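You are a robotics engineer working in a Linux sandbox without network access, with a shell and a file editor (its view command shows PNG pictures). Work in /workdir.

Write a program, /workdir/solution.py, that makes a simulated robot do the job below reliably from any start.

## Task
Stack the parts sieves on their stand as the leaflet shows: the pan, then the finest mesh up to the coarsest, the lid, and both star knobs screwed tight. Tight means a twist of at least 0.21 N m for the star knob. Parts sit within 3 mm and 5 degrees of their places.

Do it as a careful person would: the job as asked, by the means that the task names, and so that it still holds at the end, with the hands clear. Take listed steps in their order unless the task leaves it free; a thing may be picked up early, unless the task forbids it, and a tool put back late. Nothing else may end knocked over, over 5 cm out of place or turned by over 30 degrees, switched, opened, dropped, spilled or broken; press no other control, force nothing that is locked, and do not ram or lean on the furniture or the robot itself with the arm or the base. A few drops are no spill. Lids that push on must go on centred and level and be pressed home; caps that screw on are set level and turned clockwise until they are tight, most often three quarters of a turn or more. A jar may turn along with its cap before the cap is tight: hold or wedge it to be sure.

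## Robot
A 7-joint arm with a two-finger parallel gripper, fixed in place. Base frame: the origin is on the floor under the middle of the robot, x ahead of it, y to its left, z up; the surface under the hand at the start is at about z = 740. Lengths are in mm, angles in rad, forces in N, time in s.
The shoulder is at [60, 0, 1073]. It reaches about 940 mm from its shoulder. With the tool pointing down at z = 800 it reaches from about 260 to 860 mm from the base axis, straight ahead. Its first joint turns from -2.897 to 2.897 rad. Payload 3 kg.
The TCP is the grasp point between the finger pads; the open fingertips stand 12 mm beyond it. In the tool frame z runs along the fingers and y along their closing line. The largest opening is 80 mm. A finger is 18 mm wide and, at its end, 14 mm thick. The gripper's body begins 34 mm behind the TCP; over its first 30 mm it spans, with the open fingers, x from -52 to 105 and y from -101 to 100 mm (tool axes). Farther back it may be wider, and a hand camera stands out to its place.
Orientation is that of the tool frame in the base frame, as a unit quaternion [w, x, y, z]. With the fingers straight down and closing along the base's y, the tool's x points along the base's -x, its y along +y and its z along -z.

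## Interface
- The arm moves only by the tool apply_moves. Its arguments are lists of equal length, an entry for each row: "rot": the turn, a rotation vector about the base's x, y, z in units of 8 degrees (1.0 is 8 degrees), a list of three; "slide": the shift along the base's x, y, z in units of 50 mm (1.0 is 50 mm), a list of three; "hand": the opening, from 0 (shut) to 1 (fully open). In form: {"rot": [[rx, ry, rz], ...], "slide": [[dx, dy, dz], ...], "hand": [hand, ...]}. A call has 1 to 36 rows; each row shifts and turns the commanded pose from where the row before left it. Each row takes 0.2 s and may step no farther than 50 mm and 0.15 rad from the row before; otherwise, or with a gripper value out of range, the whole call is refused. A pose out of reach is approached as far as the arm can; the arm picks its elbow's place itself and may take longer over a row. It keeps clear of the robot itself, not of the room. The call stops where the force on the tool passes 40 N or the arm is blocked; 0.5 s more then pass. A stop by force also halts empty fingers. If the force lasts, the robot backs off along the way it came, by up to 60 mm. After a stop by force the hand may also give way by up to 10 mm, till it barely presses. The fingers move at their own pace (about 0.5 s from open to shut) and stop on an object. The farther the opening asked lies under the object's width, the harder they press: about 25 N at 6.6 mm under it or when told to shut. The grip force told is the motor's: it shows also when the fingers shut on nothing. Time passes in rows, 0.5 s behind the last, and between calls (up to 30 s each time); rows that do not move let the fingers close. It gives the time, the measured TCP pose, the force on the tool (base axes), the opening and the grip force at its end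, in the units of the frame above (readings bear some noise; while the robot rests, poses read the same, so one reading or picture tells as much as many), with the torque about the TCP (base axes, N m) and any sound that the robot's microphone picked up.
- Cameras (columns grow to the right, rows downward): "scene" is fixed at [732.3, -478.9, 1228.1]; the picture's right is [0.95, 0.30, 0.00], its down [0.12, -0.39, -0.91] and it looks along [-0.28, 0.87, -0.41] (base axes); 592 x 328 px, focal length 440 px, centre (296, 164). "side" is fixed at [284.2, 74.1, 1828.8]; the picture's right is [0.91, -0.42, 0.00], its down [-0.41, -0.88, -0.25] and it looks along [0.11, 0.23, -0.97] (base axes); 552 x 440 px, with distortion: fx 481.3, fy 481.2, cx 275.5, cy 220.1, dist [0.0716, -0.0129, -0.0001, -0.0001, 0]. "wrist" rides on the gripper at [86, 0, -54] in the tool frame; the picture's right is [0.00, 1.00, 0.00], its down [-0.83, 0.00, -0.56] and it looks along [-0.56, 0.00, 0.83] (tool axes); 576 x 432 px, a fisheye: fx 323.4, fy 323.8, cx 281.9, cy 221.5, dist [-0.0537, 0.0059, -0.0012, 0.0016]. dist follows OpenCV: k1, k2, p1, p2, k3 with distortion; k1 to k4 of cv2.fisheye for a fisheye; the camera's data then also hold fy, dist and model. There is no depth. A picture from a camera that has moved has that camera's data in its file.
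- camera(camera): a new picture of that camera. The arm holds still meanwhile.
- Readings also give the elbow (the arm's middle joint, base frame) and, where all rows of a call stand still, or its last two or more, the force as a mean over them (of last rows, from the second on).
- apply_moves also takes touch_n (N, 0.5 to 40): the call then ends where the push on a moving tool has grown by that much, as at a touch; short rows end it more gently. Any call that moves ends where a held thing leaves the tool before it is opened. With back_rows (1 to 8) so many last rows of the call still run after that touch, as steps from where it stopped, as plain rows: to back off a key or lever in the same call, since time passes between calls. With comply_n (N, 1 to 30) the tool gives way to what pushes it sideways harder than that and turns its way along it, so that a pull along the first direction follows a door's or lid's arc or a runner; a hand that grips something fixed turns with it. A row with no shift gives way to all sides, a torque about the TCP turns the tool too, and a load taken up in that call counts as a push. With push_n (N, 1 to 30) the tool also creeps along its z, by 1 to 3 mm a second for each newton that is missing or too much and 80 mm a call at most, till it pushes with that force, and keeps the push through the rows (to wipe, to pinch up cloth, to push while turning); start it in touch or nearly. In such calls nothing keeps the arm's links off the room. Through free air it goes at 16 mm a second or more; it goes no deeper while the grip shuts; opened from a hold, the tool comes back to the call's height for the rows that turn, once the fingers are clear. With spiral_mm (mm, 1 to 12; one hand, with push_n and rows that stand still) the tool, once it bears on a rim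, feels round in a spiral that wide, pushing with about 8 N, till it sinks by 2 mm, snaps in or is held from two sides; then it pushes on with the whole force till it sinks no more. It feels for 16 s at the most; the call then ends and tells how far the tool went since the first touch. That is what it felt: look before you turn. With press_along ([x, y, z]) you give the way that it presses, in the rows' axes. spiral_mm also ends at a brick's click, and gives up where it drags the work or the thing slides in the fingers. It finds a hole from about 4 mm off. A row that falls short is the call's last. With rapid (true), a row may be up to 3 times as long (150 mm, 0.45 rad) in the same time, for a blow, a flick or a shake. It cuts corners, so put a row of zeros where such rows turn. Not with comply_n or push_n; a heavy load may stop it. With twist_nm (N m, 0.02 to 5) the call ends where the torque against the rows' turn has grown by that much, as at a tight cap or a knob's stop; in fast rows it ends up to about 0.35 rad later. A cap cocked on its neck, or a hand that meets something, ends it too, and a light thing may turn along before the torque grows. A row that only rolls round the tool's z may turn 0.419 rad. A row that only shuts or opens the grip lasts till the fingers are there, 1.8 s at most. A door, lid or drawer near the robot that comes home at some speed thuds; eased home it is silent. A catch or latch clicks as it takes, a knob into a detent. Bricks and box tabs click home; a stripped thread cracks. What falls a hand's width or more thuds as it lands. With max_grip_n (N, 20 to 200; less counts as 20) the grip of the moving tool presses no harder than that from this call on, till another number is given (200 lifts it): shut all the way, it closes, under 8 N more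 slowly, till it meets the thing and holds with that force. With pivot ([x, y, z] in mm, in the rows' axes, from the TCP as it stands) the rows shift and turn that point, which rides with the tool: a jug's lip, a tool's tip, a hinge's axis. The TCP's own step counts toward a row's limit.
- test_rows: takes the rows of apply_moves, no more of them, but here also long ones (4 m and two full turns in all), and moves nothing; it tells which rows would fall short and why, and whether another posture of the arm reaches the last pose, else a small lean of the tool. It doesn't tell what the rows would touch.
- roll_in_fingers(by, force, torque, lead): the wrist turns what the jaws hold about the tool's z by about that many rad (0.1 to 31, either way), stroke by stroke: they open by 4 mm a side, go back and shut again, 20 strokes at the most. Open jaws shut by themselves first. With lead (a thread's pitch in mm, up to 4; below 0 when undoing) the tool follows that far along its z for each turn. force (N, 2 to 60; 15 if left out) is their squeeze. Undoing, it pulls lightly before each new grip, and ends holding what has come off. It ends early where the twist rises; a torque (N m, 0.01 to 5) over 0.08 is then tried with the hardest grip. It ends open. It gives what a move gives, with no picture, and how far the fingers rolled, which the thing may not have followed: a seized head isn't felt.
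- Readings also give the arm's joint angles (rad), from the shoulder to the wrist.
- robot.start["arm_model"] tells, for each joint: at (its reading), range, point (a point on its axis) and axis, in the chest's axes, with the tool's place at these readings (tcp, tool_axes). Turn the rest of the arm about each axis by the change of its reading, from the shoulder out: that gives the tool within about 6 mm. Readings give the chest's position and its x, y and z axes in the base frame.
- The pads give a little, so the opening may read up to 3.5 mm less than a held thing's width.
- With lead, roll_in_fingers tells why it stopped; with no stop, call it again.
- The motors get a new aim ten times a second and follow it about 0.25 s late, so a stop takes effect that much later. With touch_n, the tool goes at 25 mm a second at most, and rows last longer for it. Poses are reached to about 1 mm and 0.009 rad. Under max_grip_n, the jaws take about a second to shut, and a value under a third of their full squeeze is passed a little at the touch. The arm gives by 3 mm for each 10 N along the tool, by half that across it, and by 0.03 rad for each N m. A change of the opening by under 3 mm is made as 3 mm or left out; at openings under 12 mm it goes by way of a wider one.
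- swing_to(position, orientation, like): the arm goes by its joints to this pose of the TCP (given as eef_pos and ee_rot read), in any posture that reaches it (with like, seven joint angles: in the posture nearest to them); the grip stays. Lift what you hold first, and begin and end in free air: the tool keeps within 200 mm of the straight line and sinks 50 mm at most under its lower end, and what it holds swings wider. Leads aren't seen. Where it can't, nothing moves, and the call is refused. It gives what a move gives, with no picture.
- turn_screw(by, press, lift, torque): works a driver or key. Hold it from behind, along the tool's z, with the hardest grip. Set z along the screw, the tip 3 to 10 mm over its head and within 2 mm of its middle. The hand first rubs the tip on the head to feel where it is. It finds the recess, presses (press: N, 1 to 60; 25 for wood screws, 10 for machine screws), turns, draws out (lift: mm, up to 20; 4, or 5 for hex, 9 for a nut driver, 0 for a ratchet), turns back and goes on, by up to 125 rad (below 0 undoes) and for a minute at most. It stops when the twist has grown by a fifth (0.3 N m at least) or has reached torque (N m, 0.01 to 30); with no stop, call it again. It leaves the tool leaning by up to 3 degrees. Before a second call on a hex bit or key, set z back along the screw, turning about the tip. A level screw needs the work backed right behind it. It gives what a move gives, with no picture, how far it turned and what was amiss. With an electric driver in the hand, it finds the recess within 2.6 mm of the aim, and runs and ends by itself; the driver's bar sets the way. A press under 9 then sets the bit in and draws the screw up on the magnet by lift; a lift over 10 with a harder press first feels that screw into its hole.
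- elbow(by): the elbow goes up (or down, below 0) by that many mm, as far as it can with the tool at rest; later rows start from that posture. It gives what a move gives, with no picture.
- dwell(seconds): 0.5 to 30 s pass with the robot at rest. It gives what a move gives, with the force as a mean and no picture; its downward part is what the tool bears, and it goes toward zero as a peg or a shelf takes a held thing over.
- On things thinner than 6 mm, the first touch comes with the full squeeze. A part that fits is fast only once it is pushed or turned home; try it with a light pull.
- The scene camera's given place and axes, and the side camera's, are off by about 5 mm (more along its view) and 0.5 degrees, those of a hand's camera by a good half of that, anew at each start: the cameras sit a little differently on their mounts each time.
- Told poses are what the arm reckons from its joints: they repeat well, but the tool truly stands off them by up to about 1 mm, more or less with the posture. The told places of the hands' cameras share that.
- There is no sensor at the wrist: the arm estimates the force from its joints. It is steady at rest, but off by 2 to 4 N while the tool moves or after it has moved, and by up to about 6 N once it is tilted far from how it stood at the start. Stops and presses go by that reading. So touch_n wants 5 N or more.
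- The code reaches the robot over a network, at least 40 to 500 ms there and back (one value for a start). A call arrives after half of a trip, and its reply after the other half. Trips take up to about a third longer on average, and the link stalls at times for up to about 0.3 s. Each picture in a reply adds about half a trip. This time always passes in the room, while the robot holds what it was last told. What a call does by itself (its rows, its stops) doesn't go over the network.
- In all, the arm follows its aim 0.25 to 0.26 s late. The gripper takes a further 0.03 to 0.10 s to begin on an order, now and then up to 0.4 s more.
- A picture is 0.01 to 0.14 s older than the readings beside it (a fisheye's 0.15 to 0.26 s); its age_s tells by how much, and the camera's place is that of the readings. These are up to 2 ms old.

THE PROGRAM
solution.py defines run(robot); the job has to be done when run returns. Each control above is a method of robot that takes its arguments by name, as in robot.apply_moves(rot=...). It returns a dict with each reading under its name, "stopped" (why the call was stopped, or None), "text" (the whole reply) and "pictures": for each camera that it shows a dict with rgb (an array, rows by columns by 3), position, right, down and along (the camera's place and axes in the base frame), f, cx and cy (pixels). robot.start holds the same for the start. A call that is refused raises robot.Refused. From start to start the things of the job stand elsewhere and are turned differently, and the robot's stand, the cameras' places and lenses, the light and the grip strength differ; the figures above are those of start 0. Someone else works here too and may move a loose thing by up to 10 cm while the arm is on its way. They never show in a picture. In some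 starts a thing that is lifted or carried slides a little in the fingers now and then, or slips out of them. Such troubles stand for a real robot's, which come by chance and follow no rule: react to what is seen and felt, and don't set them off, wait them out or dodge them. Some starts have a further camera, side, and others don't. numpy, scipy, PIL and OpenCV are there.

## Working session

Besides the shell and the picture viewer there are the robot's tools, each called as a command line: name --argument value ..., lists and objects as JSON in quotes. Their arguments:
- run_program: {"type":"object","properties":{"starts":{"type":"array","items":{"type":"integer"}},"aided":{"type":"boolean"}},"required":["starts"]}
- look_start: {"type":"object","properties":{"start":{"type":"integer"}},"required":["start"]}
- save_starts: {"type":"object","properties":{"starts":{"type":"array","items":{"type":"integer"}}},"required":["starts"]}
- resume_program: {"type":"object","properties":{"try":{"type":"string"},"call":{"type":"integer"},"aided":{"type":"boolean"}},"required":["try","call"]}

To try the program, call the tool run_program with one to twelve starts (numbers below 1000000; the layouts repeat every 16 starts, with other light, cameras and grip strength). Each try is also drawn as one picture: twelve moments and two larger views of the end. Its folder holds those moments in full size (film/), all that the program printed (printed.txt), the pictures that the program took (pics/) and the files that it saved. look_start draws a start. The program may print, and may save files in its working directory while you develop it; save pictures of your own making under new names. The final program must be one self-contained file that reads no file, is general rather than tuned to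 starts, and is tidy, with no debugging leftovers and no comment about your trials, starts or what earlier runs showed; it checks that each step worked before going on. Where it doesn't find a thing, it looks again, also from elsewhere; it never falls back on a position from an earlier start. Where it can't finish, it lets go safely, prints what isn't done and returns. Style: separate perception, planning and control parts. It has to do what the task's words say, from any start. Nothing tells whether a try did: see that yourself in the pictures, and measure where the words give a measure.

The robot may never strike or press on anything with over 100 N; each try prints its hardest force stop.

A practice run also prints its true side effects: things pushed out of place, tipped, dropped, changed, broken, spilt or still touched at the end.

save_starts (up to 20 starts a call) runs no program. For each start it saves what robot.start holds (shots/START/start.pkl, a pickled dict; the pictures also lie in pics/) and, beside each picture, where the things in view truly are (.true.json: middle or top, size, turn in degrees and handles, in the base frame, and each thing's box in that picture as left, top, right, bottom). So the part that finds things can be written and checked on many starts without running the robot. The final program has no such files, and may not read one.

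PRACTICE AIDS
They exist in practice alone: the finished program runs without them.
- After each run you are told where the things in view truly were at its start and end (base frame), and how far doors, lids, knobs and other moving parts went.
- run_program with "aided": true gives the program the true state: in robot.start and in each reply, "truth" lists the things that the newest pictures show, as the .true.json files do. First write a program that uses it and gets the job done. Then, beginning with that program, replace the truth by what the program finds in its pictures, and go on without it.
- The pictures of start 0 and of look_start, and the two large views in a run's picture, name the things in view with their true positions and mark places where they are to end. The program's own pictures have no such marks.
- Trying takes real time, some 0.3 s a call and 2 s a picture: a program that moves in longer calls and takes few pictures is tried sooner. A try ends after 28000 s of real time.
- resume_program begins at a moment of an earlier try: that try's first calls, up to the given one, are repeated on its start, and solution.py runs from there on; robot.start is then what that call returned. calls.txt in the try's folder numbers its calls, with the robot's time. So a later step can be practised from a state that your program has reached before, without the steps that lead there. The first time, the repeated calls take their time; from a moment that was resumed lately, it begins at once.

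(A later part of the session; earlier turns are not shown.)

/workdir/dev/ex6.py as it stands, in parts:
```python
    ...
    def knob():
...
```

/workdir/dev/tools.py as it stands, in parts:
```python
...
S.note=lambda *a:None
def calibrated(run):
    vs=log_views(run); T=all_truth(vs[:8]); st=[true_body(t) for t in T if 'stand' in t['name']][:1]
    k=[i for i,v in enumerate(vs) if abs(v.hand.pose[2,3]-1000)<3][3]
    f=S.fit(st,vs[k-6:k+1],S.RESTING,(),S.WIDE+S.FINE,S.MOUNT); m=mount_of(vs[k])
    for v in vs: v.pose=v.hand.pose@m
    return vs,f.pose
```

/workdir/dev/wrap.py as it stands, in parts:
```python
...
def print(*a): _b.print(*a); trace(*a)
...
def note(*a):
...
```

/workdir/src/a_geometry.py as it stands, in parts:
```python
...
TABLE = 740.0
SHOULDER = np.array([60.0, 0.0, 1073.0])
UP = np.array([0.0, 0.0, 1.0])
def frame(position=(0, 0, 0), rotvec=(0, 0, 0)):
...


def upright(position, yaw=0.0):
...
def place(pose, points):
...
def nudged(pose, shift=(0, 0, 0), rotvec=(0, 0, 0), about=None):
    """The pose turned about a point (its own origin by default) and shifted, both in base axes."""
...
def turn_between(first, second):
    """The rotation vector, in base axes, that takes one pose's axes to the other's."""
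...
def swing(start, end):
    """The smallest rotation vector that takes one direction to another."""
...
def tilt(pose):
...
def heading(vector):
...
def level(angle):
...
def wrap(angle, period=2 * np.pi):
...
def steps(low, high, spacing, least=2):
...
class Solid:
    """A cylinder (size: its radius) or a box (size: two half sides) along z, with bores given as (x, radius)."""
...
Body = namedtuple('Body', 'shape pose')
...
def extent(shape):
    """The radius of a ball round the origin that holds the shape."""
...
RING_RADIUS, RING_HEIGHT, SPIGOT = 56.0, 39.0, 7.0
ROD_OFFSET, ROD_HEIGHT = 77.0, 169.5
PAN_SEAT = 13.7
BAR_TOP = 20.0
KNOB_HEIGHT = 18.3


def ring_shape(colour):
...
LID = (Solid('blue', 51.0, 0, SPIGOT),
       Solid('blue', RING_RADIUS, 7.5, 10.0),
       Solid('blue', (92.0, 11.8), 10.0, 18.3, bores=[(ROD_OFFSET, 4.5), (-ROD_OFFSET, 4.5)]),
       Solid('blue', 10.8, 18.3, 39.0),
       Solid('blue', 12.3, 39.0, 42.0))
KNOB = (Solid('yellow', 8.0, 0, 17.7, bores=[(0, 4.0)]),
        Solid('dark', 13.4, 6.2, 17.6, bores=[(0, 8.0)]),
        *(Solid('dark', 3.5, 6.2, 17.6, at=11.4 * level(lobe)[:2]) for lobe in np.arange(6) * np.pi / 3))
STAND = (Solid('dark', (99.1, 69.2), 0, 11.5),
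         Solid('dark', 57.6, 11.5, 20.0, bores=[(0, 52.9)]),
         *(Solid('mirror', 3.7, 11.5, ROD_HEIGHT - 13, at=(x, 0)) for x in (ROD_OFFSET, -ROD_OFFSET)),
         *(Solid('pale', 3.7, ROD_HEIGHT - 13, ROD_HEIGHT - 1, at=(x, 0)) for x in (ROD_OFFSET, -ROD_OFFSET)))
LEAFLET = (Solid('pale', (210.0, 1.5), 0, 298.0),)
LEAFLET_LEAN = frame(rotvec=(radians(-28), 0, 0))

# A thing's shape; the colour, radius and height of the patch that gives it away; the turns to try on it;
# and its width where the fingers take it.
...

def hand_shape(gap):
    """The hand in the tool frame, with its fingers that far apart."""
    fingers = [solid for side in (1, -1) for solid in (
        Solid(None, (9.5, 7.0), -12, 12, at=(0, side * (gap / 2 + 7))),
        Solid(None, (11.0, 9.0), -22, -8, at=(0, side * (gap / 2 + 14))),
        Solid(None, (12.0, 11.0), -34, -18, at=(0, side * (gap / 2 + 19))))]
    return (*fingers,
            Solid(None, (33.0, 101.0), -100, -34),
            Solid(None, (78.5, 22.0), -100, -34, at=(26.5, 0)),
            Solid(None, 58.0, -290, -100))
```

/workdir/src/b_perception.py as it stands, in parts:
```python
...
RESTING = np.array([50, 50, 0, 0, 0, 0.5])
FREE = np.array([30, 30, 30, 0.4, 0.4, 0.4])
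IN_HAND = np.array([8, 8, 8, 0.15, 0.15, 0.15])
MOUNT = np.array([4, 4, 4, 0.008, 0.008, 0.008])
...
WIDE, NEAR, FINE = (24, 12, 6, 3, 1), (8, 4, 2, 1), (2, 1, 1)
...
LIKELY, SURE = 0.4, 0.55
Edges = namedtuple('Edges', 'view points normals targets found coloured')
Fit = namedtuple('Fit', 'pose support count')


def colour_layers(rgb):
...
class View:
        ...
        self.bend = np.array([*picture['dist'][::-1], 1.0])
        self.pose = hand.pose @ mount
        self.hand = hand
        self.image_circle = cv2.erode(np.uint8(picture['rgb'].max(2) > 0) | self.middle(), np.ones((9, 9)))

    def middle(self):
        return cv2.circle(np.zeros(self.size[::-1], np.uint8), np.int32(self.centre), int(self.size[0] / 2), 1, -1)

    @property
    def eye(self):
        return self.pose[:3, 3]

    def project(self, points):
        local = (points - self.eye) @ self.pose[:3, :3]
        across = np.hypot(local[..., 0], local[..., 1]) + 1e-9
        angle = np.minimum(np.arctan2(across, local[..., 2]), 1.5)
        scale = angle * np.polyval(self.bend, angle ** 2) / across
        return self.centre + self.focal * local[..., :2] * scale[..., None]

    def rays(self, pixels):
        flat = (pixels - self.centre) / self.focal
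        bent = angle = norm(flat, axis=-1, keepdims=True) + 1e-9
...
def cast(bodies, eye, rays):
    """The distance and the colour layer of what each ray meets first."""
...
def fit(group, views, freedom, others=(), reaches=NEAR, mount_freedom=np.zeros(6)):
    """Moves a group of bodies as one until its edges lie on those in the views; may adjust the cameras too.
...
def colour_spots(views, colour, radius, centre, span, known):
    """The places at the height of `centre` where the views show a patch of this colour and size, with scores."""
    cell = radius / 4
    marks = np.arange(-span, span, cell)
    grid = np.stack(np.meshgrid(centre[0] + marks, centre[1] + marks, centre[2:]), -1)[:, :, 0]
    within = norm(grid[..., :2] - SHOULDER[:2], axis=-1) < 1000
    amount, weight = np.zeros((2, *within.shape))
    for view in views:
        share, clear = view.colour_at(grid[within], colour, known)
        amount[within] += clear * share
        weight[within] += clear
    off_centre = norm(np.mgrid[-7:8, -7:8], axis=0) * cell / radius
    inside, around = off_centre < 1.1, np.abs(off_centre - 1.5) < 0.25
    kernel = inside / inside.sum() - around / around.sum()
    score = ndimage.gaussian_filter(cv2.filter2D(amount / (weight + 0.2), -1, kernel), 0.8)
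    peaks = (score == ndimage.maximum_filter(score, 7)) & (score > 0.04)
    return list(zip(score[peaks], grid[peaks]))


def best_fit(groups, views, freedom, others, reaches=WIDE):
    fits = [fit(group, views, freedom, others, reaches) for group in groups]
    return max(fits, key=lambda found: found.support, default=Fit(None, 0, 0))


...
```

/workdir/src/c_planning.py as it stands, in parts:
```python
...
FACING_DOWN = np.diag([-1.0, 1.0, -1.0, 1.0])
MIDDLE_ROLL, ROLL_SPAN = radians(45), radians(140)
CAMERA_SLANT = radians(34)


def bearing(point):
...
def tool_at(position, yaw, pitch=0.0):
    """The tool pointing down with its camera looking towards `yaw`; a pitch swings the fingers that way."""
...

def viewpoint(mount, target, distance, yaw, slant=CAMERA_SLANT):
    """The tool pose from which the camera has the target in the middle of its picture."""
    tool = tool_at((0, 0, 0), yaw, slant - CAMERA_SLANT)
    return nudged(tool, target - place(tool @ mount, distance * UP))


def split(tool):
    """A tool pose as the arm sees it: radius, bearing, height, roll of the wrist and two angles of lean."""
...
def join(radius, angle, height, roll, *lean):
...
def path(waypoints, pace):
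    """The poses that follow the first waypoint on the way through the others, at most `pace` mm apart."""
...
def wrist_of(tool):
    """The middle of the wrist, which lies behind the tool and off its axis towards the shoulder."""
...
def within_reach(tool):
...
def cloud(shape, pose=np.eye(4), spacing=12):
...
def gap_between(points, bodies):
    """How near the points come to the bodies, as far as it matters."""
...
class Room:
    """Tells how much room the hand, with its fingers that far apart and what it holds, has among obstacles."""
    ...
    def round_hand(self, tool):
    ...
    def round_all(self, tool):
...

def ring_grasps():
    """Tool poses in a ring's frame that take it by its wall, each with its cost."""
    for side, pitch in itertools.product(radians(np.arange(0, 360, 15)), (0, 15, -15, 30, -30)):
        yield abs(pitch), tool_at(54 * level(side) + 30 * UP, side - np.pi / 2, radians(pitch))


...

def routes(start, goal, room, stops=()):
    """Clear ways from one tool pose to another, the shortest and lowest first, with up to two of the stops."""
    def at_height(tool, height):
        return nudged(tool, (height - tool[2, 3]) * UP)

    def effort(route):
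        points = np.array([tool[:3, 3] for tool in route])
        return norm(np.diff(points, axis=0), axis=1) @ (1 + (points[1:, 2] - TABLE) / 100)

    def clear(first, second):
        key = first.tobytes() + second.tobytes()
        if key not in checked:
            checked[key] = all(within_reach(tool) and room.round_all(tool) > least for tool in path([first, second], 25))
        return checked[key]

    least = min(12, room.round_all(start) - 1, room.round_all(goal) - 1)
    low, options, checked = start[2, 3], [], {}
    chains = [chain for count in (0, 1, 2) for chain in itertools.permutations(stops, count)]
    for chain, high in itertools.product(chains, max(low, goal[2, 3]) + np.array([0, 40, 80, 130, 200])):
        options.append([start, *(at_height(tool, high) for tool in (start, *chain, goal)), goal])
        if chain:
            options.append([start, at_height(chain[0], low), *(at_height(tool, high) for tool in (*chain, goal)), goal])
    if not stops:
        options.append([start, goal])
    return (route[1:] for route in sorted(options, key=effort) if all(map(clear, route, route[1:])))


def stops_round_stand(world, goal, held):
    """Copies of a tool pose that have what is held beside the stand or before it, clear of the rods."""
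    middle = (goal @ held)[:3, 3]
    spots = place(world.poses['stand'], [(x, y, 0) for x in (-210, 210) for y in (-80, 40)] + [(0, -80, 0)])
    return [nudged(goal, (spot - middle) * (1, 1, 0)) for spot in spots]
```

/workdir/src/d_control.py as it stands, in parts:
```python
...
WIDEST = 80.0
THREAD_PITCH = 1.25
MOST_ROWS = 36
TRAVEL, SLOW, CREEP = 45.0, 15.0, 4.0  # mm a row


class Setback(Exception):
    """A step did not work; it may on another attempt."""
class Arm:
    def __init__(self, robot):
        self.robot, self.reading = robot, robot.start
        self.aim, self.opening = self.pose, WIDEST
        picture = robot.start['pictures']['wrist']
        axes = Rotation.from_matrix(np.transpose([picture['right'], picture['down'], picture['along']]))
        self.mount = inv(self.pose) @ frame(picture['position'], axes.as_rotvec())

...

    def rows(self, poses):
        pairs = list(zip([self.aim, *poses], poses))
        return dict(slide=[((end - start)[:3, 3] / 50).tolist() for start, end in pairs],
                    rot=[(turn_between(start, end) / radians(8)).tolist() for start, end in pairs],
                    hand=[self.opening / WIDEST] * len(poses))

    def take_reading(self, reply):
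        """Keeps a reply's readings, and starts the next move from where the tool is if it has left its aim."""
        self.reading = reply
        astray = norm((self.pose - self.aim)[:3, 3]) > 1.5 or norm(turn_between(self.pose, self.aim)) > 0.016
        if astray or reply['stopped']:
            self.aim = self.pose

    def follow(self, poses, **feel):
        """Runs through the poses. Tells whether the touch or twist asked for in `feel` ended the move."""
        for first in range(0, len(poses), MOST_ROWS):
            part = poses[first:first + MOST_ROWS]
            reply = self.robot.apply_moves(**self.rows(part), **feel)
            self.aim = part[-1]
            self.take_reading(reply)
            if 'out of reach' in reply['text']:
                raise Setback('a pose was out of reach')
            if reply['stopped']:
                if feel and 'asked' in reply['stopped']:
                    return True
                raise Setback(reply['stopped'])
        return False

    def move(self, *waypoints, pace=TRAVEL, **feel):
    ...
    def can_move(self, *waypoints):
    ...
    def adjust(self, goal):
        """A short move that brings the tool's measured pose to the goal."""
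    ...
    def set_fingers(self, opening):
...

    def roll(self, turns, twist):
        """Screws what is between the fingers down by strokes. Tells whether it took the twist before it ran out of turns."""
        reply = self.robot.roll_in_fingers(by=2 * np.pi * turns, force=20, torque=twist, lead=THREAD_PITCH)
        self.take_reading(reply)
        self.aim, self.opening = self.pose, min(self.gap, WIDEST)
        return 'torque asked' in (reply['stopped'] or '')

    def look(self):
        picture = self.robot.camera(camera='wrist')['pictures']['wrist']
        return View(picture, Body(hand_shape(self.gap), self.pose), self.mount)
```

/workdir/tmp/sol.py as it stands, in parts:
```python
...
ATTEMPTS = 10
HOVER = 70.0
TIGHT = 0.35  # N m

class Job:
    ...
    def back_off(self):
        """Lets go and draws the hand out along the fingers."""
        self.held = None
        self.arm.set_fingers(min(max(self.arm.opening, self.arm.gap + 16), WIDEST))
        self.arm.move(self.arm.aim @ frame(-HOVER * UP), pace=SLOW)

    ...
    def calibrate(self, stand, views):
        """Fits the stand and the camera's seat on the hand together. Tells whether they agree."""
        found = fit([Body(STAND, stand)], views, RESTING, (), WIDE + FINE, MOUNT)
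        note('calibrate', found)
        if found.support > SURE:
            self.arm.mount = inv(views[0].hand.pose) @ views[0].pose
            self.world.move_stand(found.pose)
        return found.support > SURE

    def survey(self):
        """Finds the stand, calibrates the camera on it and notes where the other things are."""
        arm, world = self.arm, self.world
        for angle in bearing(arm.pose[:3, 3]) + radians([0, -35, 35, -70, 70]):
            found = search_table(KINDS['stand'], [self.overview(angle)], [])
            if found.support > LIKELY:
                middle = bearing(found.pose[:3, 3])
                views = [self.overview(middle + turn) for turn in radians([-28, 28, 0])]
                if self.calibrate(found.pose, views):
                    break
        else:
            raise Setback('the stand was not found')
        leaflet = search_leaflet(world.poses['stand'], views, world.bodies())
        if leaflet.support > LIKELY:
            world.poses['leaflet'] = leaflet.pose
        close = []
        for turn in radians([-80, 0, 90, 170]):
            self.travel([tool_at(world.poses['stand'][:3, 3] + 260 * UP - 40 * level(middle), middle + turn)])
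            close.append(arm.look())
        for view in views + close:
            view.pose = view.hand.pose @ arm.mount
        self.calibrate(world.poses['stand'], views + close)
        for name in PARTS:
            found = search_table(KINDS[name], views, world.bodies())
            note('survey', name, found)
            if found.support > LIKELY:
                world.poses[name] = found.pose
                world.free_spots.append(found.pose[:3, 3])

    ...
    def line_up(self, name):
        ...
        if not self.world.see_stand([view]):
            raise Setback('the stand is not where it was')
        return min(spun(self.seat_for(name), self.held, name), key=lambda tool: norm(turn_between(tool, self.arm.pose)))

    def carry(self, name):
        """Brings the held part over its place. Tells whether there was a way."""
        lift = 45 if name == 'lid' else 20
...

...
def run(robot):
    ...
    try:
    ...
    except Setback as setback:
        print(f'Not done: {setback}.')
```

```bash
cd /workdir; cp -r src tmp/src_v1; python3 - <<'E'
import re
def sub(path, old, new):
    s=open(path).read(); assert s.count(old)==1,(path,old,s.count(old)); open(path,'w').write(s.replace(old,new))

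a='src/a_geometry.py'
sub(a,'''PAN_SEAT = 13.7
BAR_TOP = 20.0
KNOB_HEIGHT = 18.3
''','''PAN_SEAT = 13.7
THREAD_PITCH = 1.25
THREAD_START, THREAD_END = 1.2, 8.5  # how far below the rod's tip a knob's foot is, set on it and screwed home
''')
s=open(a).read()
i=s.index("# A thing's shape; the colour"); j=s.index("def hand_shape")
s=s[:i]+'''# A thing's shape; the colours and radii of the patches that give it away, and their height;
# the turns to try on it; and its width where the fingers take it.
Kind = namedtuple('Kind', 'shape patches height yaws width')
HALF_TURN = radians([0, 30, 60, 90, 120, 150])
RINGS = {'pan': 'pale', 'fine sieve': 'yellow', 'medium sieve': 'green', 'coarse sieve': 'red'}
KNOBS = ('first knob', 'second knob')
PARTS = (*RINGS, 'lid', *KNOBS)
KINDS = {'stand': Kind(STAND, [('dark', 90)], 12, HALF_TURN, None),
         'lid': Kind(LID, [('blue', 60)], 15, HALF_TURN, 22.0),
         **{name: Kind(ring_shape(colour), [(colour, RING_RADIUS)], 25, [0], 4.0) for name, colour in RINGS.items()},
         **{name: Kind(KNOB, [('yellow', 8), ('dark', 14)], 14, radians([0, 20, 40]), 28.0) for name in KNOBS}}


'''+s[j:]
open(a,'w').write(s)

b='src/b_perception.py'
s=open(b).read()
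i=s.index("def best_fit(")
s=s[:i]+'''def likely_spots(kind, views, known, centre, span, rises=(0,)):
    """Places near `centre`, or that much above it, where the thing may be. The likeliest come first."""
    found = [spot for (colour, radius), rise in itertools.product(kind.patches, rises)
             for spot in colour_spots(views, colour, radius, centre + rise * UP, span, known)]
    return sorted(found, key=lambda spot: -spot.score)


def spots_on_table(kind, views, known):
    return likely_spots(kind, views, known, SHOULDER * (1, 1, 0) + (TABLE + kind.height) * UP, 1000)


def best_of(fits):
    return max(fits, key=lambda found: found.support, default=Fit(None, 0, 0))


def track(group, views, freedom, others):
    """Fits a group that should be about where it was."""
    return best_of(fit(group, views, freedom, others, reaches) for reaches in (NEAR, WIDE))


def reaches_for(kind):
    return WIDE if extent(kind.shape) > 2 * WIDE[0] else NEAR


def search_table(kind, views, known):
    """Looks for a thing that stands upright on the table."""
    return best_of(fit([Body(kind.shape, upright(spot.place - kind.height * UP, yaw))], views, RESTING, known, reaches_for(kind))
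                   for spot in spots_on_table(kind, views, known)[:2 + 2 * len(kind.patches)] for yaw in kind.yaws)


def search_tumbled(kind, near, views, known):
    """Looks for a thing that lies any way up near a place."""
    spots = likely_spots(kind, views, known, near, 80, steps(-40, 40, extent(kind.shape) / 4))
    middle = next((spot.place for spot in spots if spot.place[2] > TABLE), near)
    tilts = [(0, 0, 0), (np.pi, 0, 0)]
    tilts += [angle * level(side) for angle in radians([30, 60, 90, 135]) for side in radians(np.arange(0, 360, 45))]
    poses = [frame(middle, rotvec) @ upright(-kind.height * UP, yaw) for rotvec in tilts for yaw in kind.yaws[::2]]
    for keep, some_views in ((8, views[-1:]), (3, views), (1, views)):
        fits = [fit([Body(kind.shape, pose)], some_views, FREE, known, reaches_for(kind)) for pose in poses]
        poses = [found.pose for found in sorted(fits, key=lambda found: -found.support)[:keep]]
    return best_of(fits)


def search_leaflet(stand, views, known):
    """Looks for the leaflet, which leans away from the robot somewhere behind the stand."""
    feet = [stand @ frame((aside, behind, 0)) for aside in (-120, -40, 40, 120) for behind in (150, 230)]
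    found = best_of(fit([Body((), foot), Body(LEAFLET, foot @ LEAFLET_LEAN)], views, RESTING * 2, known, (60, 40, *WIDE))
                    for foot in feet)
    return found._replace(pose=found.pose @ LEAFLET_LEAN)


class World:
    """What is known of the things on the table. The stand's y axis points away from the robot."""

    def __init__(self):
        self.poses = {}
        self.stacked = []
        self.first_places = []

    def body(self, name):
        return Body(LEAFLET if name == 'leaflet' else KINDS[name].shape, self.poses[name])

    def bodies(self, *without):
        return [self.body(name) for name in self.poses if name not in without]

    def loose(self):
        return [name for name in PARTS if name not in self.stacked]

    def move_stand(self, pose):
        """Notes the stand's pose. What is stacked on it goes along."""
        if pose[:3, 1] @ (pose[:3, 3] - SHOULDER) < 0:
            pose = pose @ frame(rotvec=np.pi * UP)
        for name in self.stacked:
            self.poses[name] = pose @ inv(self.poses['stand']) @ self.poses[name]
        self.poses['stand'] = pose

    def see_stand(self, views):
        """Updates the stand from views that show it, and tells whether they do."""
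        stack, others = [self.body(name) for name in ('stand', *self.stacked)], self.bodies('stand', *self.stacked)
        found = track(stack, views, RESTING, others)
        if found.support < SURE:
            shifts = [distance * level(side) for distance in (45, 90) for side in radians(np.arange(0, 360, 45))]
            found = best_of(fit([Body(shape, nudged(pose, shift)) for shape, pose in stack], views, RESTING, others, (40, *WIDE))
                            for shift in shifts)
        note('stand', found)
        if found.support > SURE:
            self.move_stand(found.pose)
        return found.support > SURE

    def see_part(self, name, views, needed=SURE):
        """Updates a part from views that show it at its last place or on the table, and tells whether they do."""
        kind, known = KINDS[name], self.bodies(name)
        found = track([self.body(name)], views, FREE, known) if name in self.poses else Fit(None, 0, 0)
        if found.support < needed:
            found = search_table(kind, views, known)
        elif tilt(found.pose) < 0.12 and abs(found.pose[2, 3] - TABLE) < 6:
            standing = upright((*found.pose[:2, 3], TABLE), heading(found.pose[:3, 0]))
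            standing = fit([Body(kind.shape, standing)], views, RESTING, known)
            found = standing if standing.support > found.support - 0.1 else found
        note('see', name, found)
        if found.support > needed:
            self.poses[name] = found.pose
        return found.support > needed

    def spots_for(self, name, views):
        """Where a lost part may lie, on the table or on the stand. The likeliest places come first."""
        kind, known = KINDS[name], self.bodies(name)
        raised = likely_spots(kind, views, known, self.poses['stand'][:3, 3] + kind.height * UP, 120, steps(30, 175, 30))
        return sorted(spots_on_table(kind, views, known) + raised, key=lambda spot: -spot.score)
'''
open(b,'w').write(s)
sub(b,"Fit = namedtuple('Fit', 'pose support count')\n","Fit = namedtuple('Fit', 'pose support count')\nSpot = namedtuple('Spot', 'score place')\n")
sub(b,"return list(zip(score[peaks], grid[peaks]))","return list(map(Spot, score[peaks], grid[peaks]))")
sub(b,"show a patch of this colour and size, with scores.","show an unexplained patch of this colour and size.")

c='src/c_planning.py'
sub(c,'''MIDDLE_ROLL, ROLL_SPAN = radians(45), radians(140)
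''','''MIDDLE_ROLL, ROLL_SPAN = radians(45), radians(152)
STROKE = radians(300)
''')
s=open(c).read()
i=s.index("def ring_grasps()"); j=s.index("def routes(")
s=s[:i]+'''def lookouts(world, mount, target, turns, nearest):
    """Tool poses from which the camera has a free view of a target, the closest first."""
    for distance, turn, slant in itertools.product(nearest * np.array([1, 1.4, 1.9]), turns, radians([30, 10])):
        tool = viewpoint(mount, target, distance, bearing(target) + turn, slant)
        camera = tool @ mount
        if within_reach(tool) and cast(world.bodies(), camera[:3, 3], camera[None, :3, 2])[0][0] > distance - 25:
            yield tool


def ring_grasps():
    """Tool poses in a ring's frame that take it by its wall, each with its cost."""
    for side, pitch in itertools.product(radians(np.arange(0, 360, 15)), (0, 15, -15, 30, -30, 45, -45)):
        yield abs(pitch), tool_at(54 * level(side) + 30 * UP, side - np.pi / 2, radians(pitch))


def lid_grasps():
    """Tool poses in the lid's frame that take it by its handle, best with the camera facing the bar."""
    for yaw, pitch in itertools.product(radians(np.arange(0, 360, 15)), np.arange(-50, 51, 10)):
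        yield abs(pitch) + 8 * abs(np.cos(yaw)), tool_at((0, 0, 34 + min(abs(pitch), 40) / 10), yaw, radians(pitch))


def knob_grasps():
    """Tool poses in a knob's frame that take it across its flats or, at a pinch, across two lobes."""
    for yaw, pitch in itertools.product(np.arange(0, 360, 30), np.arange(-180, 180, 10)):
        yield abs(pitch) + yaw % 60, tool_at((0, 0, 12 + 3 * np.cos(radians(pitch))), radians(yaw), radians(pitch))


def opening_for(name):
    return KINDS[name].width + (16 if name in KNOBS else 26)


def strain(tool):
    """How far a tool pose takes the arm towards the ends of its range."""
    _, _, _, roll, _, lean = split(tool)
    return 3 * abs(roll - MIDDLE_ROLL) + max(0, norm(wrist_of(tool) - SHOULDER) - 670) / 4 + 30 * max(0, -lean - 0.5)


def grasps(world, name):
    """Tool poses that can take a part as it lies, the best first."""
    part, room = world.body(name), Room(world.bodies(name), opening_for(name))
    options = []
    for cost, grasp in knob_grasps() if name in KNOBS else lid_grasps() if name == 'lid' else ring_grasps():
        tool = part.pose @ grasp
        if -tool[2, 2] > np.cos(MOST_LEAN) and within_reach(tool):
            rises = (0, 4, 8) if name in KNOBS else (0,)
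            options += [(cost + strain(tool) + 2 * rise, nudged(tool, rise * UP)) for rise in rises]
    cramped = [(cost + extra, least, tool) for cost, tool in options for extra, least in ((0, 10), (9, 4))]
    for _, least, tool in sorted(cramped, key=lambda option: option[0]):
        way_in = (tool @ frame(-back * UP) for back in (0, 25, 50, 75))
        if all(room.round_hand(pose) > least for pose in way_in) and gap_between(place(tool, room.hand), [part]) > 0:
            yield tool


def lift_for(world, name, tool, room):
    """How far to lift a part that has just been taken, for it to be free and to pass over the loose ones."""
    tops = [cloud(*world.body(other))[:, 2].max() for other in world.loose() if other in world.poses and other != name]
    least = max(20, max(tops, default=0) + 13 - place(tool, room.load)[:, 2].min())
    lifts = least + np.arange(0, 200, 15)
    return next((lift for lift in lifts if room.round_all(nudged(tool, lift * UP)) > 8), least)


def resting_poses(world, grip, room):
    """Tool poses that put the held part on a vacant place on the table, as nearly upright as the hand allows."""
    places = sorted(world.first_places, key=lambda spot: abs(norm((spot - SHOULDER)[:2]) - 540))
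    for angle, spot, yaw in itertools.product(radians(np.arange(0, 150, 10)), places, radians(np.arange(0, 360, 30))):
        tool = upright(spot, bearing(spot) + yaw) @ inv(grip)
        upwards = swing(tool[:3, 2], -UP)
        tool = nudged(tool, rotvec=upwards * min(1, angle / (norm(upwards) + 1e-9)), about=spot)
        tool = nudged(tool, (TABLE - place(tool, room.load)[:, 2].min()) * UP)
        if -tool[2, 2] > np.cos(MOST_LEAN) and within_reach(tool) and strain(tool) < 8:
            if room.round_hand(tool) > 4 and gap_between(place(tool, room.load), room.obstacles) > 25:
                yield tool


def seat_of(world, name):
    """The pose in which a part belongs.

    A ring's lies between the stand's axis and the ring below it; a knob's is the tip of the nearest free rod.
    """
    stand, layer = world.poses['stand'], PARTS.index(name)
    if name in KNOBS:
        tips = [stand @ frame((x, 0, ROD_HEIGHT - THREAD_START)) for x in (ROD_OFFSET, -ROD_OFFSET)]
        taken = [world.poses[knob] for knob in KNOBS if knob in world.stacked and knob != name]
        free = [tip for tip in tips if all(norm((tip - knob)[:2, 3]) > ROD_OFFSET for knob in taken)]
        return min(free, key=lambda tip: norm((tip - world.poses[name])[:2, 3]))
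    seat = stand @ frame((PAN_SEAT + layer * (RING_HEIGHT - SPIGOT)) * UP)
    if name in RINGS and layer:
        seat[:2, 3] = (seat[:2, 3] + world.poses[PARTS[layer - 1]][:2, 3]) / 2
    return seat


def in_place(world, name):
    pose, seat = world.poses[name], seat_of(world, name)
    offset = (pose - seat)[:3, 3]
    note('offset', name, offset, np.degrees(tilt(pose)))
    if name in KNOBS:
        return norm(offset[:2]) < 4 and -THREAD_END - 4 < offset[2] < 3 and tilt(pose) < 0.25
    askew = name == 'lid' and abs(wrap(heading(pose[:3, 0]) - heading(seat[:3, 0]), np.pi)) > radians(3)
    return norm(offset[:2]) < 2.8 and abs(offset[2]) < 3 and tilt(pose) < radians(2.5) and not askew


def seating_poses(world, name, grip):
    """Tool poses that put the held part on its seat, in the turns that the part allows, the best first."""
    seat = seat_of(world, name)
    turns = radians((0, 180) if name == 'lid' else np.arange(0, 360, 10))
    tools = [tool for tool in (seat @ frame(rotvec=turn * UP) @ inv(grip) for turn in turns) if within_reach(tool)]
    if name in RINGS:
        return sorted(tools, key=lambda tool: place(inv(seat), tool[:3, 3])[1] + 4 * strain(tool))
    if name in KNOBS:
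        return sorted((tool for tool in tools if -tool[2, 2] > np.cos(0.4)), key=lambda tool: abs(split(tool)[3] - np.pi / 2))
    return sorted(tools, key=strain)


def screwing_pose(knob):
    """The tool across the flats of a knob on its rod, with the wrist wound back for a long stroke."""
    wound = bearing(knob[:3, 3]) + MIDDLE_ROLL + STROKE / 2
    return tool_at(knob[:3, 3] + 15 * UP, wound - (wound - heading(knob[:3, 0])) % (np.pi / 3))


def stroke_left(tool):
    """How far the wrist can still turn clockwise."""
    return split(tool)[3] - MIDDLE_ROLL + STROKE / 2


'''+s[j:]
s=s.replace("CAMERA_SLANT = radians(34)\n","CAMERA_SLANT = radians(34)\nMOST_LEAN = radians(62)\n")
s=s.replace("def stops_round_stand(world, goal, held):","def stops_round_stand(world, goal, grip):").replace("middle = (goal @ held)[:3, 3]","middle = (goal @ grip)[:3, 3]")
open(c,'w').write(s)

d='src/d_control.py'
sub(d,"THREAD_PITCH = 1.25\n","")
sub(d,'''            reply = self.robot.apply_moves(**self.rows(part), **feel)
''','''            try:
                reply = self.robot.apply_moves(**self.rows(part), **feel)
            except self.robot.Refused as refusal:
                raise Setback(f'a move was refused: {refusal}') from refusal
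''')
s=open(d).read()
i=s.index("    def roll(self, turns, twist):"); j=s.index("    def look(self):")
s=s[:i]+'''    def turn(self, angle, pace, about=None, **feel):
        """Turns the tool clockwise about the vertical through its own point or another, `pace` rad a row."""
        angles = np.linspace(0, angle, int(abs(angle) / pace) + 2)[1:]
        return self.follow([nudged(self.aim, rotvec=-turned * UP, about=about) for turned in angles], **feel)

'''+s[j:]
s=s.replace('''    def rows(self, poses):''','''    @property
    def twist(self):
        """The torque against a clockwise turn."""
        return self.reading['moment'][2]

    def rows(self, poses):''')
s=s.replace("TRAVEL, SLOW, CREEP = 45.0, 15.0, 4.0  # mm a row\n","TRAVEL, SLOW, CREEP = 45.0, 15.0, 4.0  # mm a row\nSPIN, TURN = 0.41, 0.14  # rad a row\n")
open(d,'w').write(s)
E
cat > src/e_job.py <<'E'


# ======================================================================================================
# The job
# ======================================================================================================

MOST_SETBACKS, MOST_IN_VAIN = 40, 4
HOVER = 70.0
SNUG, TIGHT = 0.28, 0.35  # N m; the job asks for 0.21, and the reading is only good to about 0.1


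class Job:
    def __init__(self, robot):
        self.arm, self.world = Arm(robot), World()
        self.held, self.grip = None, None  # the part in the fingers, and its pose in the tool frame
        self.twists = {}  # what each knob has taken once it was tight
        self.in_vain = 0  # setbacks since a part was last in the fingers

    # ---- moving

    def room(self):
        obstacles = self.world.bodies(self.held)
        if self.held:
            return Room(obstacles, self.arm.gap, Body(KINDS[self.held].shape, self.grip))
        if self.world.stacked and self.world.loose()[:1] and self.world.loose()[0] not in self.world.poses:
            obstacles.append(Body(HEAP, self.world.poses['stand']))
        return Room(obstacles, self.arm.opening)

    def travel(self, goals, approach=lambda goal: goal):
        """Goes to the approach of the first goal that has a clear way, and gives that goal, if there is one."""
        room = self.room()
        for goal in itertools.islice(goals, 20):
            near = approach(goal)
            stops = stops_round_stand(self.world, near, self.grip) if self.held else ()
            route = next(routes(self.arm.aim, near, room, stops), None) if room.round_all(near) > 3 else None
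            if route and self.arm.can_move(*route, goal):
                self.arm.move(*route)
                return goal
        return None

    def back_off(self):
        """Lets go and draws the hand out along the fingers."""
        self.held = None
        self.arm.set_fingers(min(max(self.arm.opening, self.arm.gap + 16), WIDEST))
        self.arm.move(drawn_back(self.arm.aim), pace=SLOW)

    # ---- looking

    def overview(self, angle):
        target = SHOULDER * (1, 1, 0) + 620 * level(angle) + TABLE * UP
        self.travel([viewpoint(self.arm.mount, target, 480, angle, radians(15))])
        return self.arm.look()

    def overviews(self, middle):
        turns = radians([-28, 0, 28]) * (1 if bearing(self.arm.aim[:3, 3]) < middle else -1)
        return [self.overview(middle + turn) for turn in turns]

    def calibrate(self, stand, views):
        """Fits the stand and the camera's seat on the hand together. Tells whether they agree."""
        for view in views:
            view.pose = view.hand.pose @ self.arm.mount
        found = fit([Body(STAND, stand)], views, RESTING, (), WIDE + FINE, MOUNT)
        note('calibrate', found)
        if found.support > SURE:
            self.arm.mount = inv(views[0].hand.pose) @ views[0].pose
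            self.world.move_stand(found.pose)
        return found.support > SURE

    def survey(self):
        """Finds the stand, calibrates the camera on it and notes where the other things are."""
        arm, world = self.arm, self.world
        for angle in bearing(arm.pose[:3, 3]) + radians([0, -35, 35, -70, 70]):
            found = search_table(KINDS['stand'], [self.overview(angle)], [])
            if found.support > LIKELY:
                middle = bearing(found.pose[:3, 3])
                views = self.overviews(middle)
                if self.calibrate(found.pose, views):
                    break
        else:
            raise Setback('the stand was not found')
        leaflet = search_leaflet(world.poses['stand'], views, world.bodies())
        if leaflet.support > LIKELY:
            world.poses['leaflet'] = leaflet.pose
        close = []
        for turn in radians([-80, 0, 90, 170]):
            self.travel([tool_at(world.poses['stand'][:3, 3] + 260 * UP - 40 * level(middle), middle + turn)])
            close.append(arm.look())
        self.calibrate(world.poses['stand'], views + close)
        world.first_places = [world.poses[name][:3, 3] for name in PARTS if world.see_part(name, views, LIKELY)]

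    def inspect(self, name, spot):
        """Looks closely at a place from two sides. Tells whether the part lies there."""
        kind, world, views = KINDS[name], self.world, []
        for turns in radians([(-30, -70, 0), (70, 110, 150)]):
            if self.travel(lookouts(world, self.arm.mount, spot, turns, 140 + extent(kind.shape))) is not None:
                views.append(self.arm.look())
        found = search_tumbled(kind, spot, views, world.bodies()) if views else Fit(None, 0, 0)
        note('inspect', name, spot, len(views), found)
        if found.support > SURE:
            world.poses[name] = found.pose
        return found.support > SURE and world.see_part(name, views)

    def search(self, name):
        """Looks for a lost part all over the table, and checks on the other things meanwhile."""
        world, tried = self.world, []
        middle = bearing(world.poses['stand'][:3, 3])
        views = self.overviews(middle)
        world.see_stand(views)
        for other in world.loose():
            if other != name and not world.see_part(other, views, LIKELY):
                note('not seen', other)
        for turns in ((), radians([-60, 60])):
            views += [self.overview(middle + turn) for turn in turns]
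            spots = world.spots_for(name, views)
            note('spots', [('%.2f' % spot.score, spot.place.round()) for spot in spots[:6]])
            fresh = (spot.place for spot in spots if all(norm(spot.place - old) > 40 for old in tried))
            for spot in itertools.islice(fresh, 3):
                tried.append(spot)
                if self.inspect(name, spot):
                    return
        raise Setback(f'the {name} was not found')

    def see_held(self):
        """Measures how the part sits in the fingers. Gives the view."""
        view = self.arm.look()
        part = Body(KINDS[self.held].shape, view.hand.pose @ self.grip)
        found = track([part], [view], IN_HAND, self.world.bodies(self.held))
        note('held', self.held, found._replace(pose=inv(part.pose) @ found.pose))
        if found.support < LIKELY or not self.has_hold_of(self.held):
            raise Setback(f'the {self.held} is not in the fingers as it should be')
        self.world.poses[self.held], self.grip = found.pose, inv(view.hand.pose) @ found.pose
        return view

    def has_hold_of(self, name):
        return -3 < self.arm.gap - KINDS[name].width < 6

    # ---- handling

    def take(self, name, grasp):
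        """Moves the open fingers round a part and shuts them."""
        if self.arm.move(grasp, pace=CREEP, touch_n=8):
            raise Setback(f'the fingers met something on their way to the {name}')
        self.arm.set_fingers(0)
        if not self.has_hold_of(name):
            raise Setback(f'the fingers missed the {name}')

    def pick(self, name):
        arm, world = self.arm, self.world
        arm.opening = opening_for(name)
        for _ in range(4):
            before = world.poses[name]
            planned = self.travel(grasps(world, name), drawn_back)
            if planned is None:
                raise Setback(f'there is no room to take the {name}')
            if not world.see_part(name, [arm.look()]):
                raise Setback(f'the {name} is not where it was')
            grasp = world.poses[name] @ inv(before) @ planned
            if norm((grasp - planned)[:3, 3]) < 5 and norm(turn_between(grasp, planned)) < 0.15:
                break
        else:
            raise Setback(f'the {name} cannot be made out well enough')
        arm.move(drawn_back(grasp), drawn_back(grasp, 35), pace=SLOW)
        self.take(name, grasp)
        self.held, self.grip, self.in_vain = name, inv(grasp) @ world.poses[name], 0
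        arm.shift(lift_for(world, name, grasp, self.room()) * UP, pace=SLOW)
        self.see_held()

    def set_down(self):
        """Puts the held part on a vacant place or, if there is no way to one, on whatever is under it."""
        arm, room = self.arm, self.room()
        self.travel(resting_poses(self.world, self.grip, room), lambda tool: nudged(tool, 15 * UP))
        arm.shift((TABLE - 3 - place(arm.pose, room.load)[:, 2].min()) * UP, pace=CREEP, touch_n=6)
        self.world.poses[self.held] = arm.pose @ self.grip
        self.back_off()

    def carry(self):
        """Brings the held part over its place."""
        room, height = self.room(), 45 if self.held == 'lid' else 20
        goals = (tool for tool in seating_poses(self.world, self.held, self.grip) if room.round_hand(tool) > 1)
        if self.travel(goals, lambda tool: nudged(tool, height * UP)) is None:
            raise Setback(f'the {self.held} has to be taken another way')

    def lower(self):
        """Looks at the held part and the stand, lines them up and lowers the part until it touches."""
        arm = self.arm
        if not self.world.see_stand([self.see_held()]):
            raise Setback('the stand is not where it was')
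        seat = seat_of(self.world, self.held)
        period = np.pi if self.held == 'lid' else 1e-6
        turn = heading((arm.pose @ self.grip)[:3, 0]) - heading(seat[:3, 0])
        tool = seat @ frame(rotvec=(turn - wrap(turn, period)) * UP) @ inv(self.grip)
        arm.adjust(nudged(tool, (arm.pose[2, 3] - tool[2, 3]) * UP))
        touched = arm.shift((tool[2, 3] - 5 - arm.pose[2, 3]) * UP, pace=CREEP, touch_n=6)
        note('depth', arm.pose[:3, 3] - tool[:3, 3])
        return touched

    def seat(self):
        """Puts the held ring or lid into its place."""
        arm, height = self.arm, self.arm.aim[2, 3]
        for _ in range(4):
            self.lower()
            self.see_held()
            if in_place(self.world, self.held):
                return
            arm.shift((height - arm.aim[2, 3]) * UP, pace=SLOW)
        raise Setback(f'the {self.held} does not go in')

    def catch_thread(self):
        """Turns the held knob on the tip of its rod. Tells whether it then withstands a pull."""
        arm, seat = self.arm, seat_of(self.world, self.held)
        before = stroke_left(arm.aim)
        arm.turn(min(before, np.pi), TURN, (arm.aim @ self.grip)[:3, 3], push_n=5, twist_nm=TIGHT)
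        arm.aim = arm.pose
        sunk = THREAD_PITCH * (before - stroke_left(arm.pose)) / (2 * np.pi)
        self.world.poses[self.held] = upright(seat[:3, 3] - sunk * UP, heading((arm.pose @ self.grip)[:3, 0]))
        return arm.shift(6 * UP, pace=1.5, touch_n=6)

    def set_on_rod(self):
        """Puts the held knob on its rod and starts its thread."""
        above = self.arm.aim
        for _ in range(4):
            if self.lower() and self.catch_thread():
                return
            self.arm.move(nudged(self.arm.aim, (above[2, 3] - self.arm.aim[2, 3]) * UP), above)
        raise Setback(f'the thread of the {self.held} does not catch')

    def resume_on_rod(self, name):
        """Starts the thread of a knob that was found on its rod."""
        self.go_to_knob(name)
        self.take(name, screwing_pose(self.world.poses[name]))
        self.held, self.grip = name, inv(self.arm.aim) @ self.world.poses[name]
        if not self.catch_thread():
            self.arm.shift(15 * UP, pace=SLOW)
            self.set_on_rod()

    def install(self, name):
        arm, world = self.arm, self.world
        if name not in world.poses:
            self.search(name)
        if not in_place(world, name):
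            self.pick(name)
            self.carry()
            self.set_on_rod() if name in KNOBS else self.seat()
        elif name in KNOBS:
            self.resume_on_rod(name)
        if self.held:
            self.back_off()
            released, view = world.poses[name], arm.look()
            if not (world.see_part(name, [view]) and in_place(world, name)):
                raise Setback(f'the {name} does not sit in its place')
            if name in KNOBS:
                world.poses[name] = released
        world.stacked.append(name)

    # ---- screwing

    def go_to_knob(self, name):
        self.arm.opening = opening_for(name)
        if self.travel([screwing_pose(self.world.poses[name])], drawn_back) is None:
            raise Setback(f'there is no way to the {name}')
        if not self.world.see_stand([self.arm.look()]):
            raise Setback('the stand is not where it was')
        self.arm.move(drawn_back(screwing_pose(self.world.poses[name]), 20), pace=SLOW)

    def turn_knob(self, name, angle, pace, **feel):
        """Turns a knob in the fingers, after taking it anew if the wrist needs that. Tells whether it resisted."""
        arm, world = self.arm, self.world
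        if not self.has_hold_of(name) or stroke_left(arm.aim) < min(angle, 1):
            tool = screwing_pose(world.poses[name])
            arm.set_fingers(opening_for(name))
            arm.turn(stroke_left(arm.aim) - stroke_left(tool), SPIN)
            self.take(name, tool)
        before = stroke_left(arm.pose)
        resisted = arm.turn(min(angle, stroke_left(arm.aim)), pace, **feel)
        turned = before - stroke_left(arm.pose)
        world.poses[name] = nudged(world.poses[name], -THREAD_PITCH * turned / (2 * np.pi) * UP, -turned * UP)
        return resisted

    def screw_down(self, name, depth):
        """Screws a knob until it is that far below the rod's tip. Tells whether it became snug before."""
        self.go_to_knob(name)
        snug = False
        while not snug:
            above = self.world.poses[name][2, 3] - (TABLE + ROD_HEIGHT - depth)
            if above < 0.1:
                break
            snug = self.turn_knob(name, 2 * np.pi * above / THREAD_PITCH, SPIN, twist_nm=SNUG)
        if snug:
            self.tighten(name)
        self.back_off()

    def tighten(self, name):
        """Turns a snug knob on in small steps, until it has twice been felt to take the full twist."""
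        arm = self.arm
        self.twists.pop(name, None)
        felt = []
        for _ in range(12):
            self.turn_knob(name, 0.14, TURN)
            felt.append(arm.twist - self.idle_twist)
            note('twist', name, felt[-1])
            if sorted([0, *felt])[-2] > TIGHT:
                self.twists[name] = max(felt)
                return

    def screw_home(self):
        """Screws the knobs down by turns, so that the lid stays level, until both are tight."""
        self.idle_twist = np.mean(self.arm.free_twists)
        for depth in THREAD_END + np.array([-1.0, -0.3, 0.3, 0.9, 1.5, 2.5, 3.5]):
            for name in KNOBS[::-1]:
                if name not in self.twists:
                    self.screw_down(name, depth)
        for name in KNOBS:
            if name not in self.twists:
                self.world.stacked.remove(name)
                raise Setback(f'the {name} does not get tight')

    # ---- the whole

    def recover(self):
        """Frees the hand after a setback, and forgets where the part in question is."""
        try:
            if self.held:
                self.arm.set_fingers(0)
            if self.held and self.has_hold_of(self.held):
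                self.set_down()
            else:
                self.back_off()
        except Setback as setback:
            print(f'While letting go: {setback}.')
            self.held = None
        for name in self.world.loose()[:1]:
            self.world.poses.pop(name, None)

    def work(self):
        for _ in range(MOST_SETBACKS):
            try:
                if 'stand' not in self.world.poses:
                    self.survey()
                for name in self.world.loose():
                    self.install(name)
                self.screw_home()
                self.overview(bearing(self.world.poses['stand'][:3, 3]))
                return
            except Setback as setback:
                print(f'Setback: {setback}.')
                self.recover()
            self.in_vain += 1
            if self.in_vain > MOST_IN_VAIN:
                return

    def report(self):
        missing = [f'the {name} is not in its place' for name in self.world.loose()]
        missing += [f'the {name} is not tight' for name in KNOBS if name in self.world.stacked and name not in self.twists]
        if missing:
            print('Not done: ' + '; '.join(missing) + '.')
        else:
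            print('Done. The knobs took ' + ' and '.join(f'{twist:.2f}' for twist in self.twists.values()) + ' N m.')


def run(robot):
    job = Job(robot)
    job.work()
    job.report()
E
python3 - <<'E'
def sub(path, old, new):
    s=open(path).read(); assert s.count(old)==1,(path,old,s.count(old)); open(path,'w').write(s.replace(old,new))
sub('/workdir/src/a_geometry.py',"LEAFLET = (","HEAP = (Solid(None, 100.0, 0, ROD_HEIGHT + 45),)  # the room that a part fallen on the stand may take up\nLEAFLET = (")
sub('/workdir/src/c_planning.py',"def viewpoint(",'''def drawn_back(tool, distance=70):
    return tool @ frame(-distance * UP)


def viewpoint(''')
sub('/workdir/src/e_job.py',"HOVER = 70.0\n","")
sub('/workdir/src/d_control.py',"        self.aim, self.opening = self.pose, WIDEST\n","        self.aim, self.opening = self.pose, WIDEST\n        self.idle_twists = [0.0]\n")
sub('/workdir/src/d_control.py','''        """The torque against a clockwise turn."""
        return self.reading['moment'][2]
''','''        """The torque against a clockwise turn, less what the arm has lately read with its fingers open."""
        return self.reading['moment'][2] - np.median(self.idle_twists[-15:])
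''')
sub('/workdir/src/d_control.py',"        self.reading = reply\n","        self.reading = reply\n        if self.opening:\n            self.idle_twists.append(reply['moment'][2])\n")
sub('/workdir/src/e_job.py',"felt.append(arm.twist - self.idle_twist)","felt.append(arm.twist)")
sub('/workdir/src/e_job.py',"        self.idle_twist = np.mean(self.arm.free_twists)\n","")
sub('/workdir/src/e_job.py',"        if self.world.stacked and self.world.loose()[:1] and self.world.loose()[0] not in self.world.poses:","        if 'stand' in self.world.poses and any(name not in self.world.poses for name in self.world.loose()[:1]):")
E
cd /workdir; python3 -c "
import sys; sys.path.insert(0,'dev')
from tools import *
print('ok')"; cat dev/mk; cat tmp/t2.py
```

```text
ok
cd /workdir; cat src/[a-z]_*.py $1 dev/wrap.py > solution.py
import sys,time; sys.path.insert(0,'/workdir/dev')
from tools import *
key={'stand':'stand','pan':'pan','fine sieve':'fine','medium sieve':'medium','coarse sieve':'coarse','lid':'lid','first knob':'knob','second knob':'knob'}
for run in SURVEYS[int(sys.argv[1])::2]:
    vs=log_views(run); T=all_truth(vs); t0=time.time()
    f0=S.search_table(S.KINDS['stand'],vs[:1],[])
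    f=S.search_table(S.KINDS['stand'],vs[-7:-4],[])
    g=S.fit([S.Body(S.STAND,f.pose)],vs[-7:],S.RESTING,reaches=S.NEAR+S.FINE,mount_freedom=S.MOUNT)
    out='%s first %.2f/%d d%.0f | %.2f | %s'%(run,f0.support,f0.count,np.linalg.norm((f0.pose-g.pose)[:3,3]) if f0.count else -1,f.support,pm(mount_of(vs[-1])))
    known=[]
    for n,k in S.KINDS.items():
        f=g if n=='stand' else S.search_table(k,vs[-7:-4],known)
        if f.pose is None: out+='\n   MISSING '+n; continue
        known.append(S.Body(k.shape,f.pose))
        if n=='stand': known.append(S.Body(S.LEAFLET,S.search_leaflet(g.pose,vs[-7:-4],known).pose))
        e=min([(f.pose[:2,3]-t['centre'][:2],S.wrap(np.degrees(S.heading(f.pose[:3,0]))-t['yaw'],60 if 'knob' in n else 180)) for t in T if key[n] in t['name']],key=lambda e:np.linalg.norm(e[0]))
        out+=('\n   ' if n=='stand' else ' | ')+'%s %.2f/%d %.1f%s'%(key[n][:4],f.support,f.count,np.linalg.norm(e[0]),' y%.0f'%e[1] if len(k.yaws)>1 else '')
    f3=S.search_table(k,vs[-7:-4],known); out+=' | none %.2f/%d'%f3[1:]; f=S.search_leaflet(g.pose,vs[-7:-4],known[:1]); L=[t for t in T if 'leaf' in t['name']]
    yaw=S.heading(f.pose[:3,0]); c=f.pose[:3,3]+96*S.level(yaw+np.pi/2)
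    print(out+' | leaf %.2f/%d'%f[1:],(c[:2]-L[0]['centre'][:2]).round() if L else '', round(np.degrees(yaw)-L[0]['yaw']) if L else '','%.0fs'%(time.time()-t0),flush=True)
```

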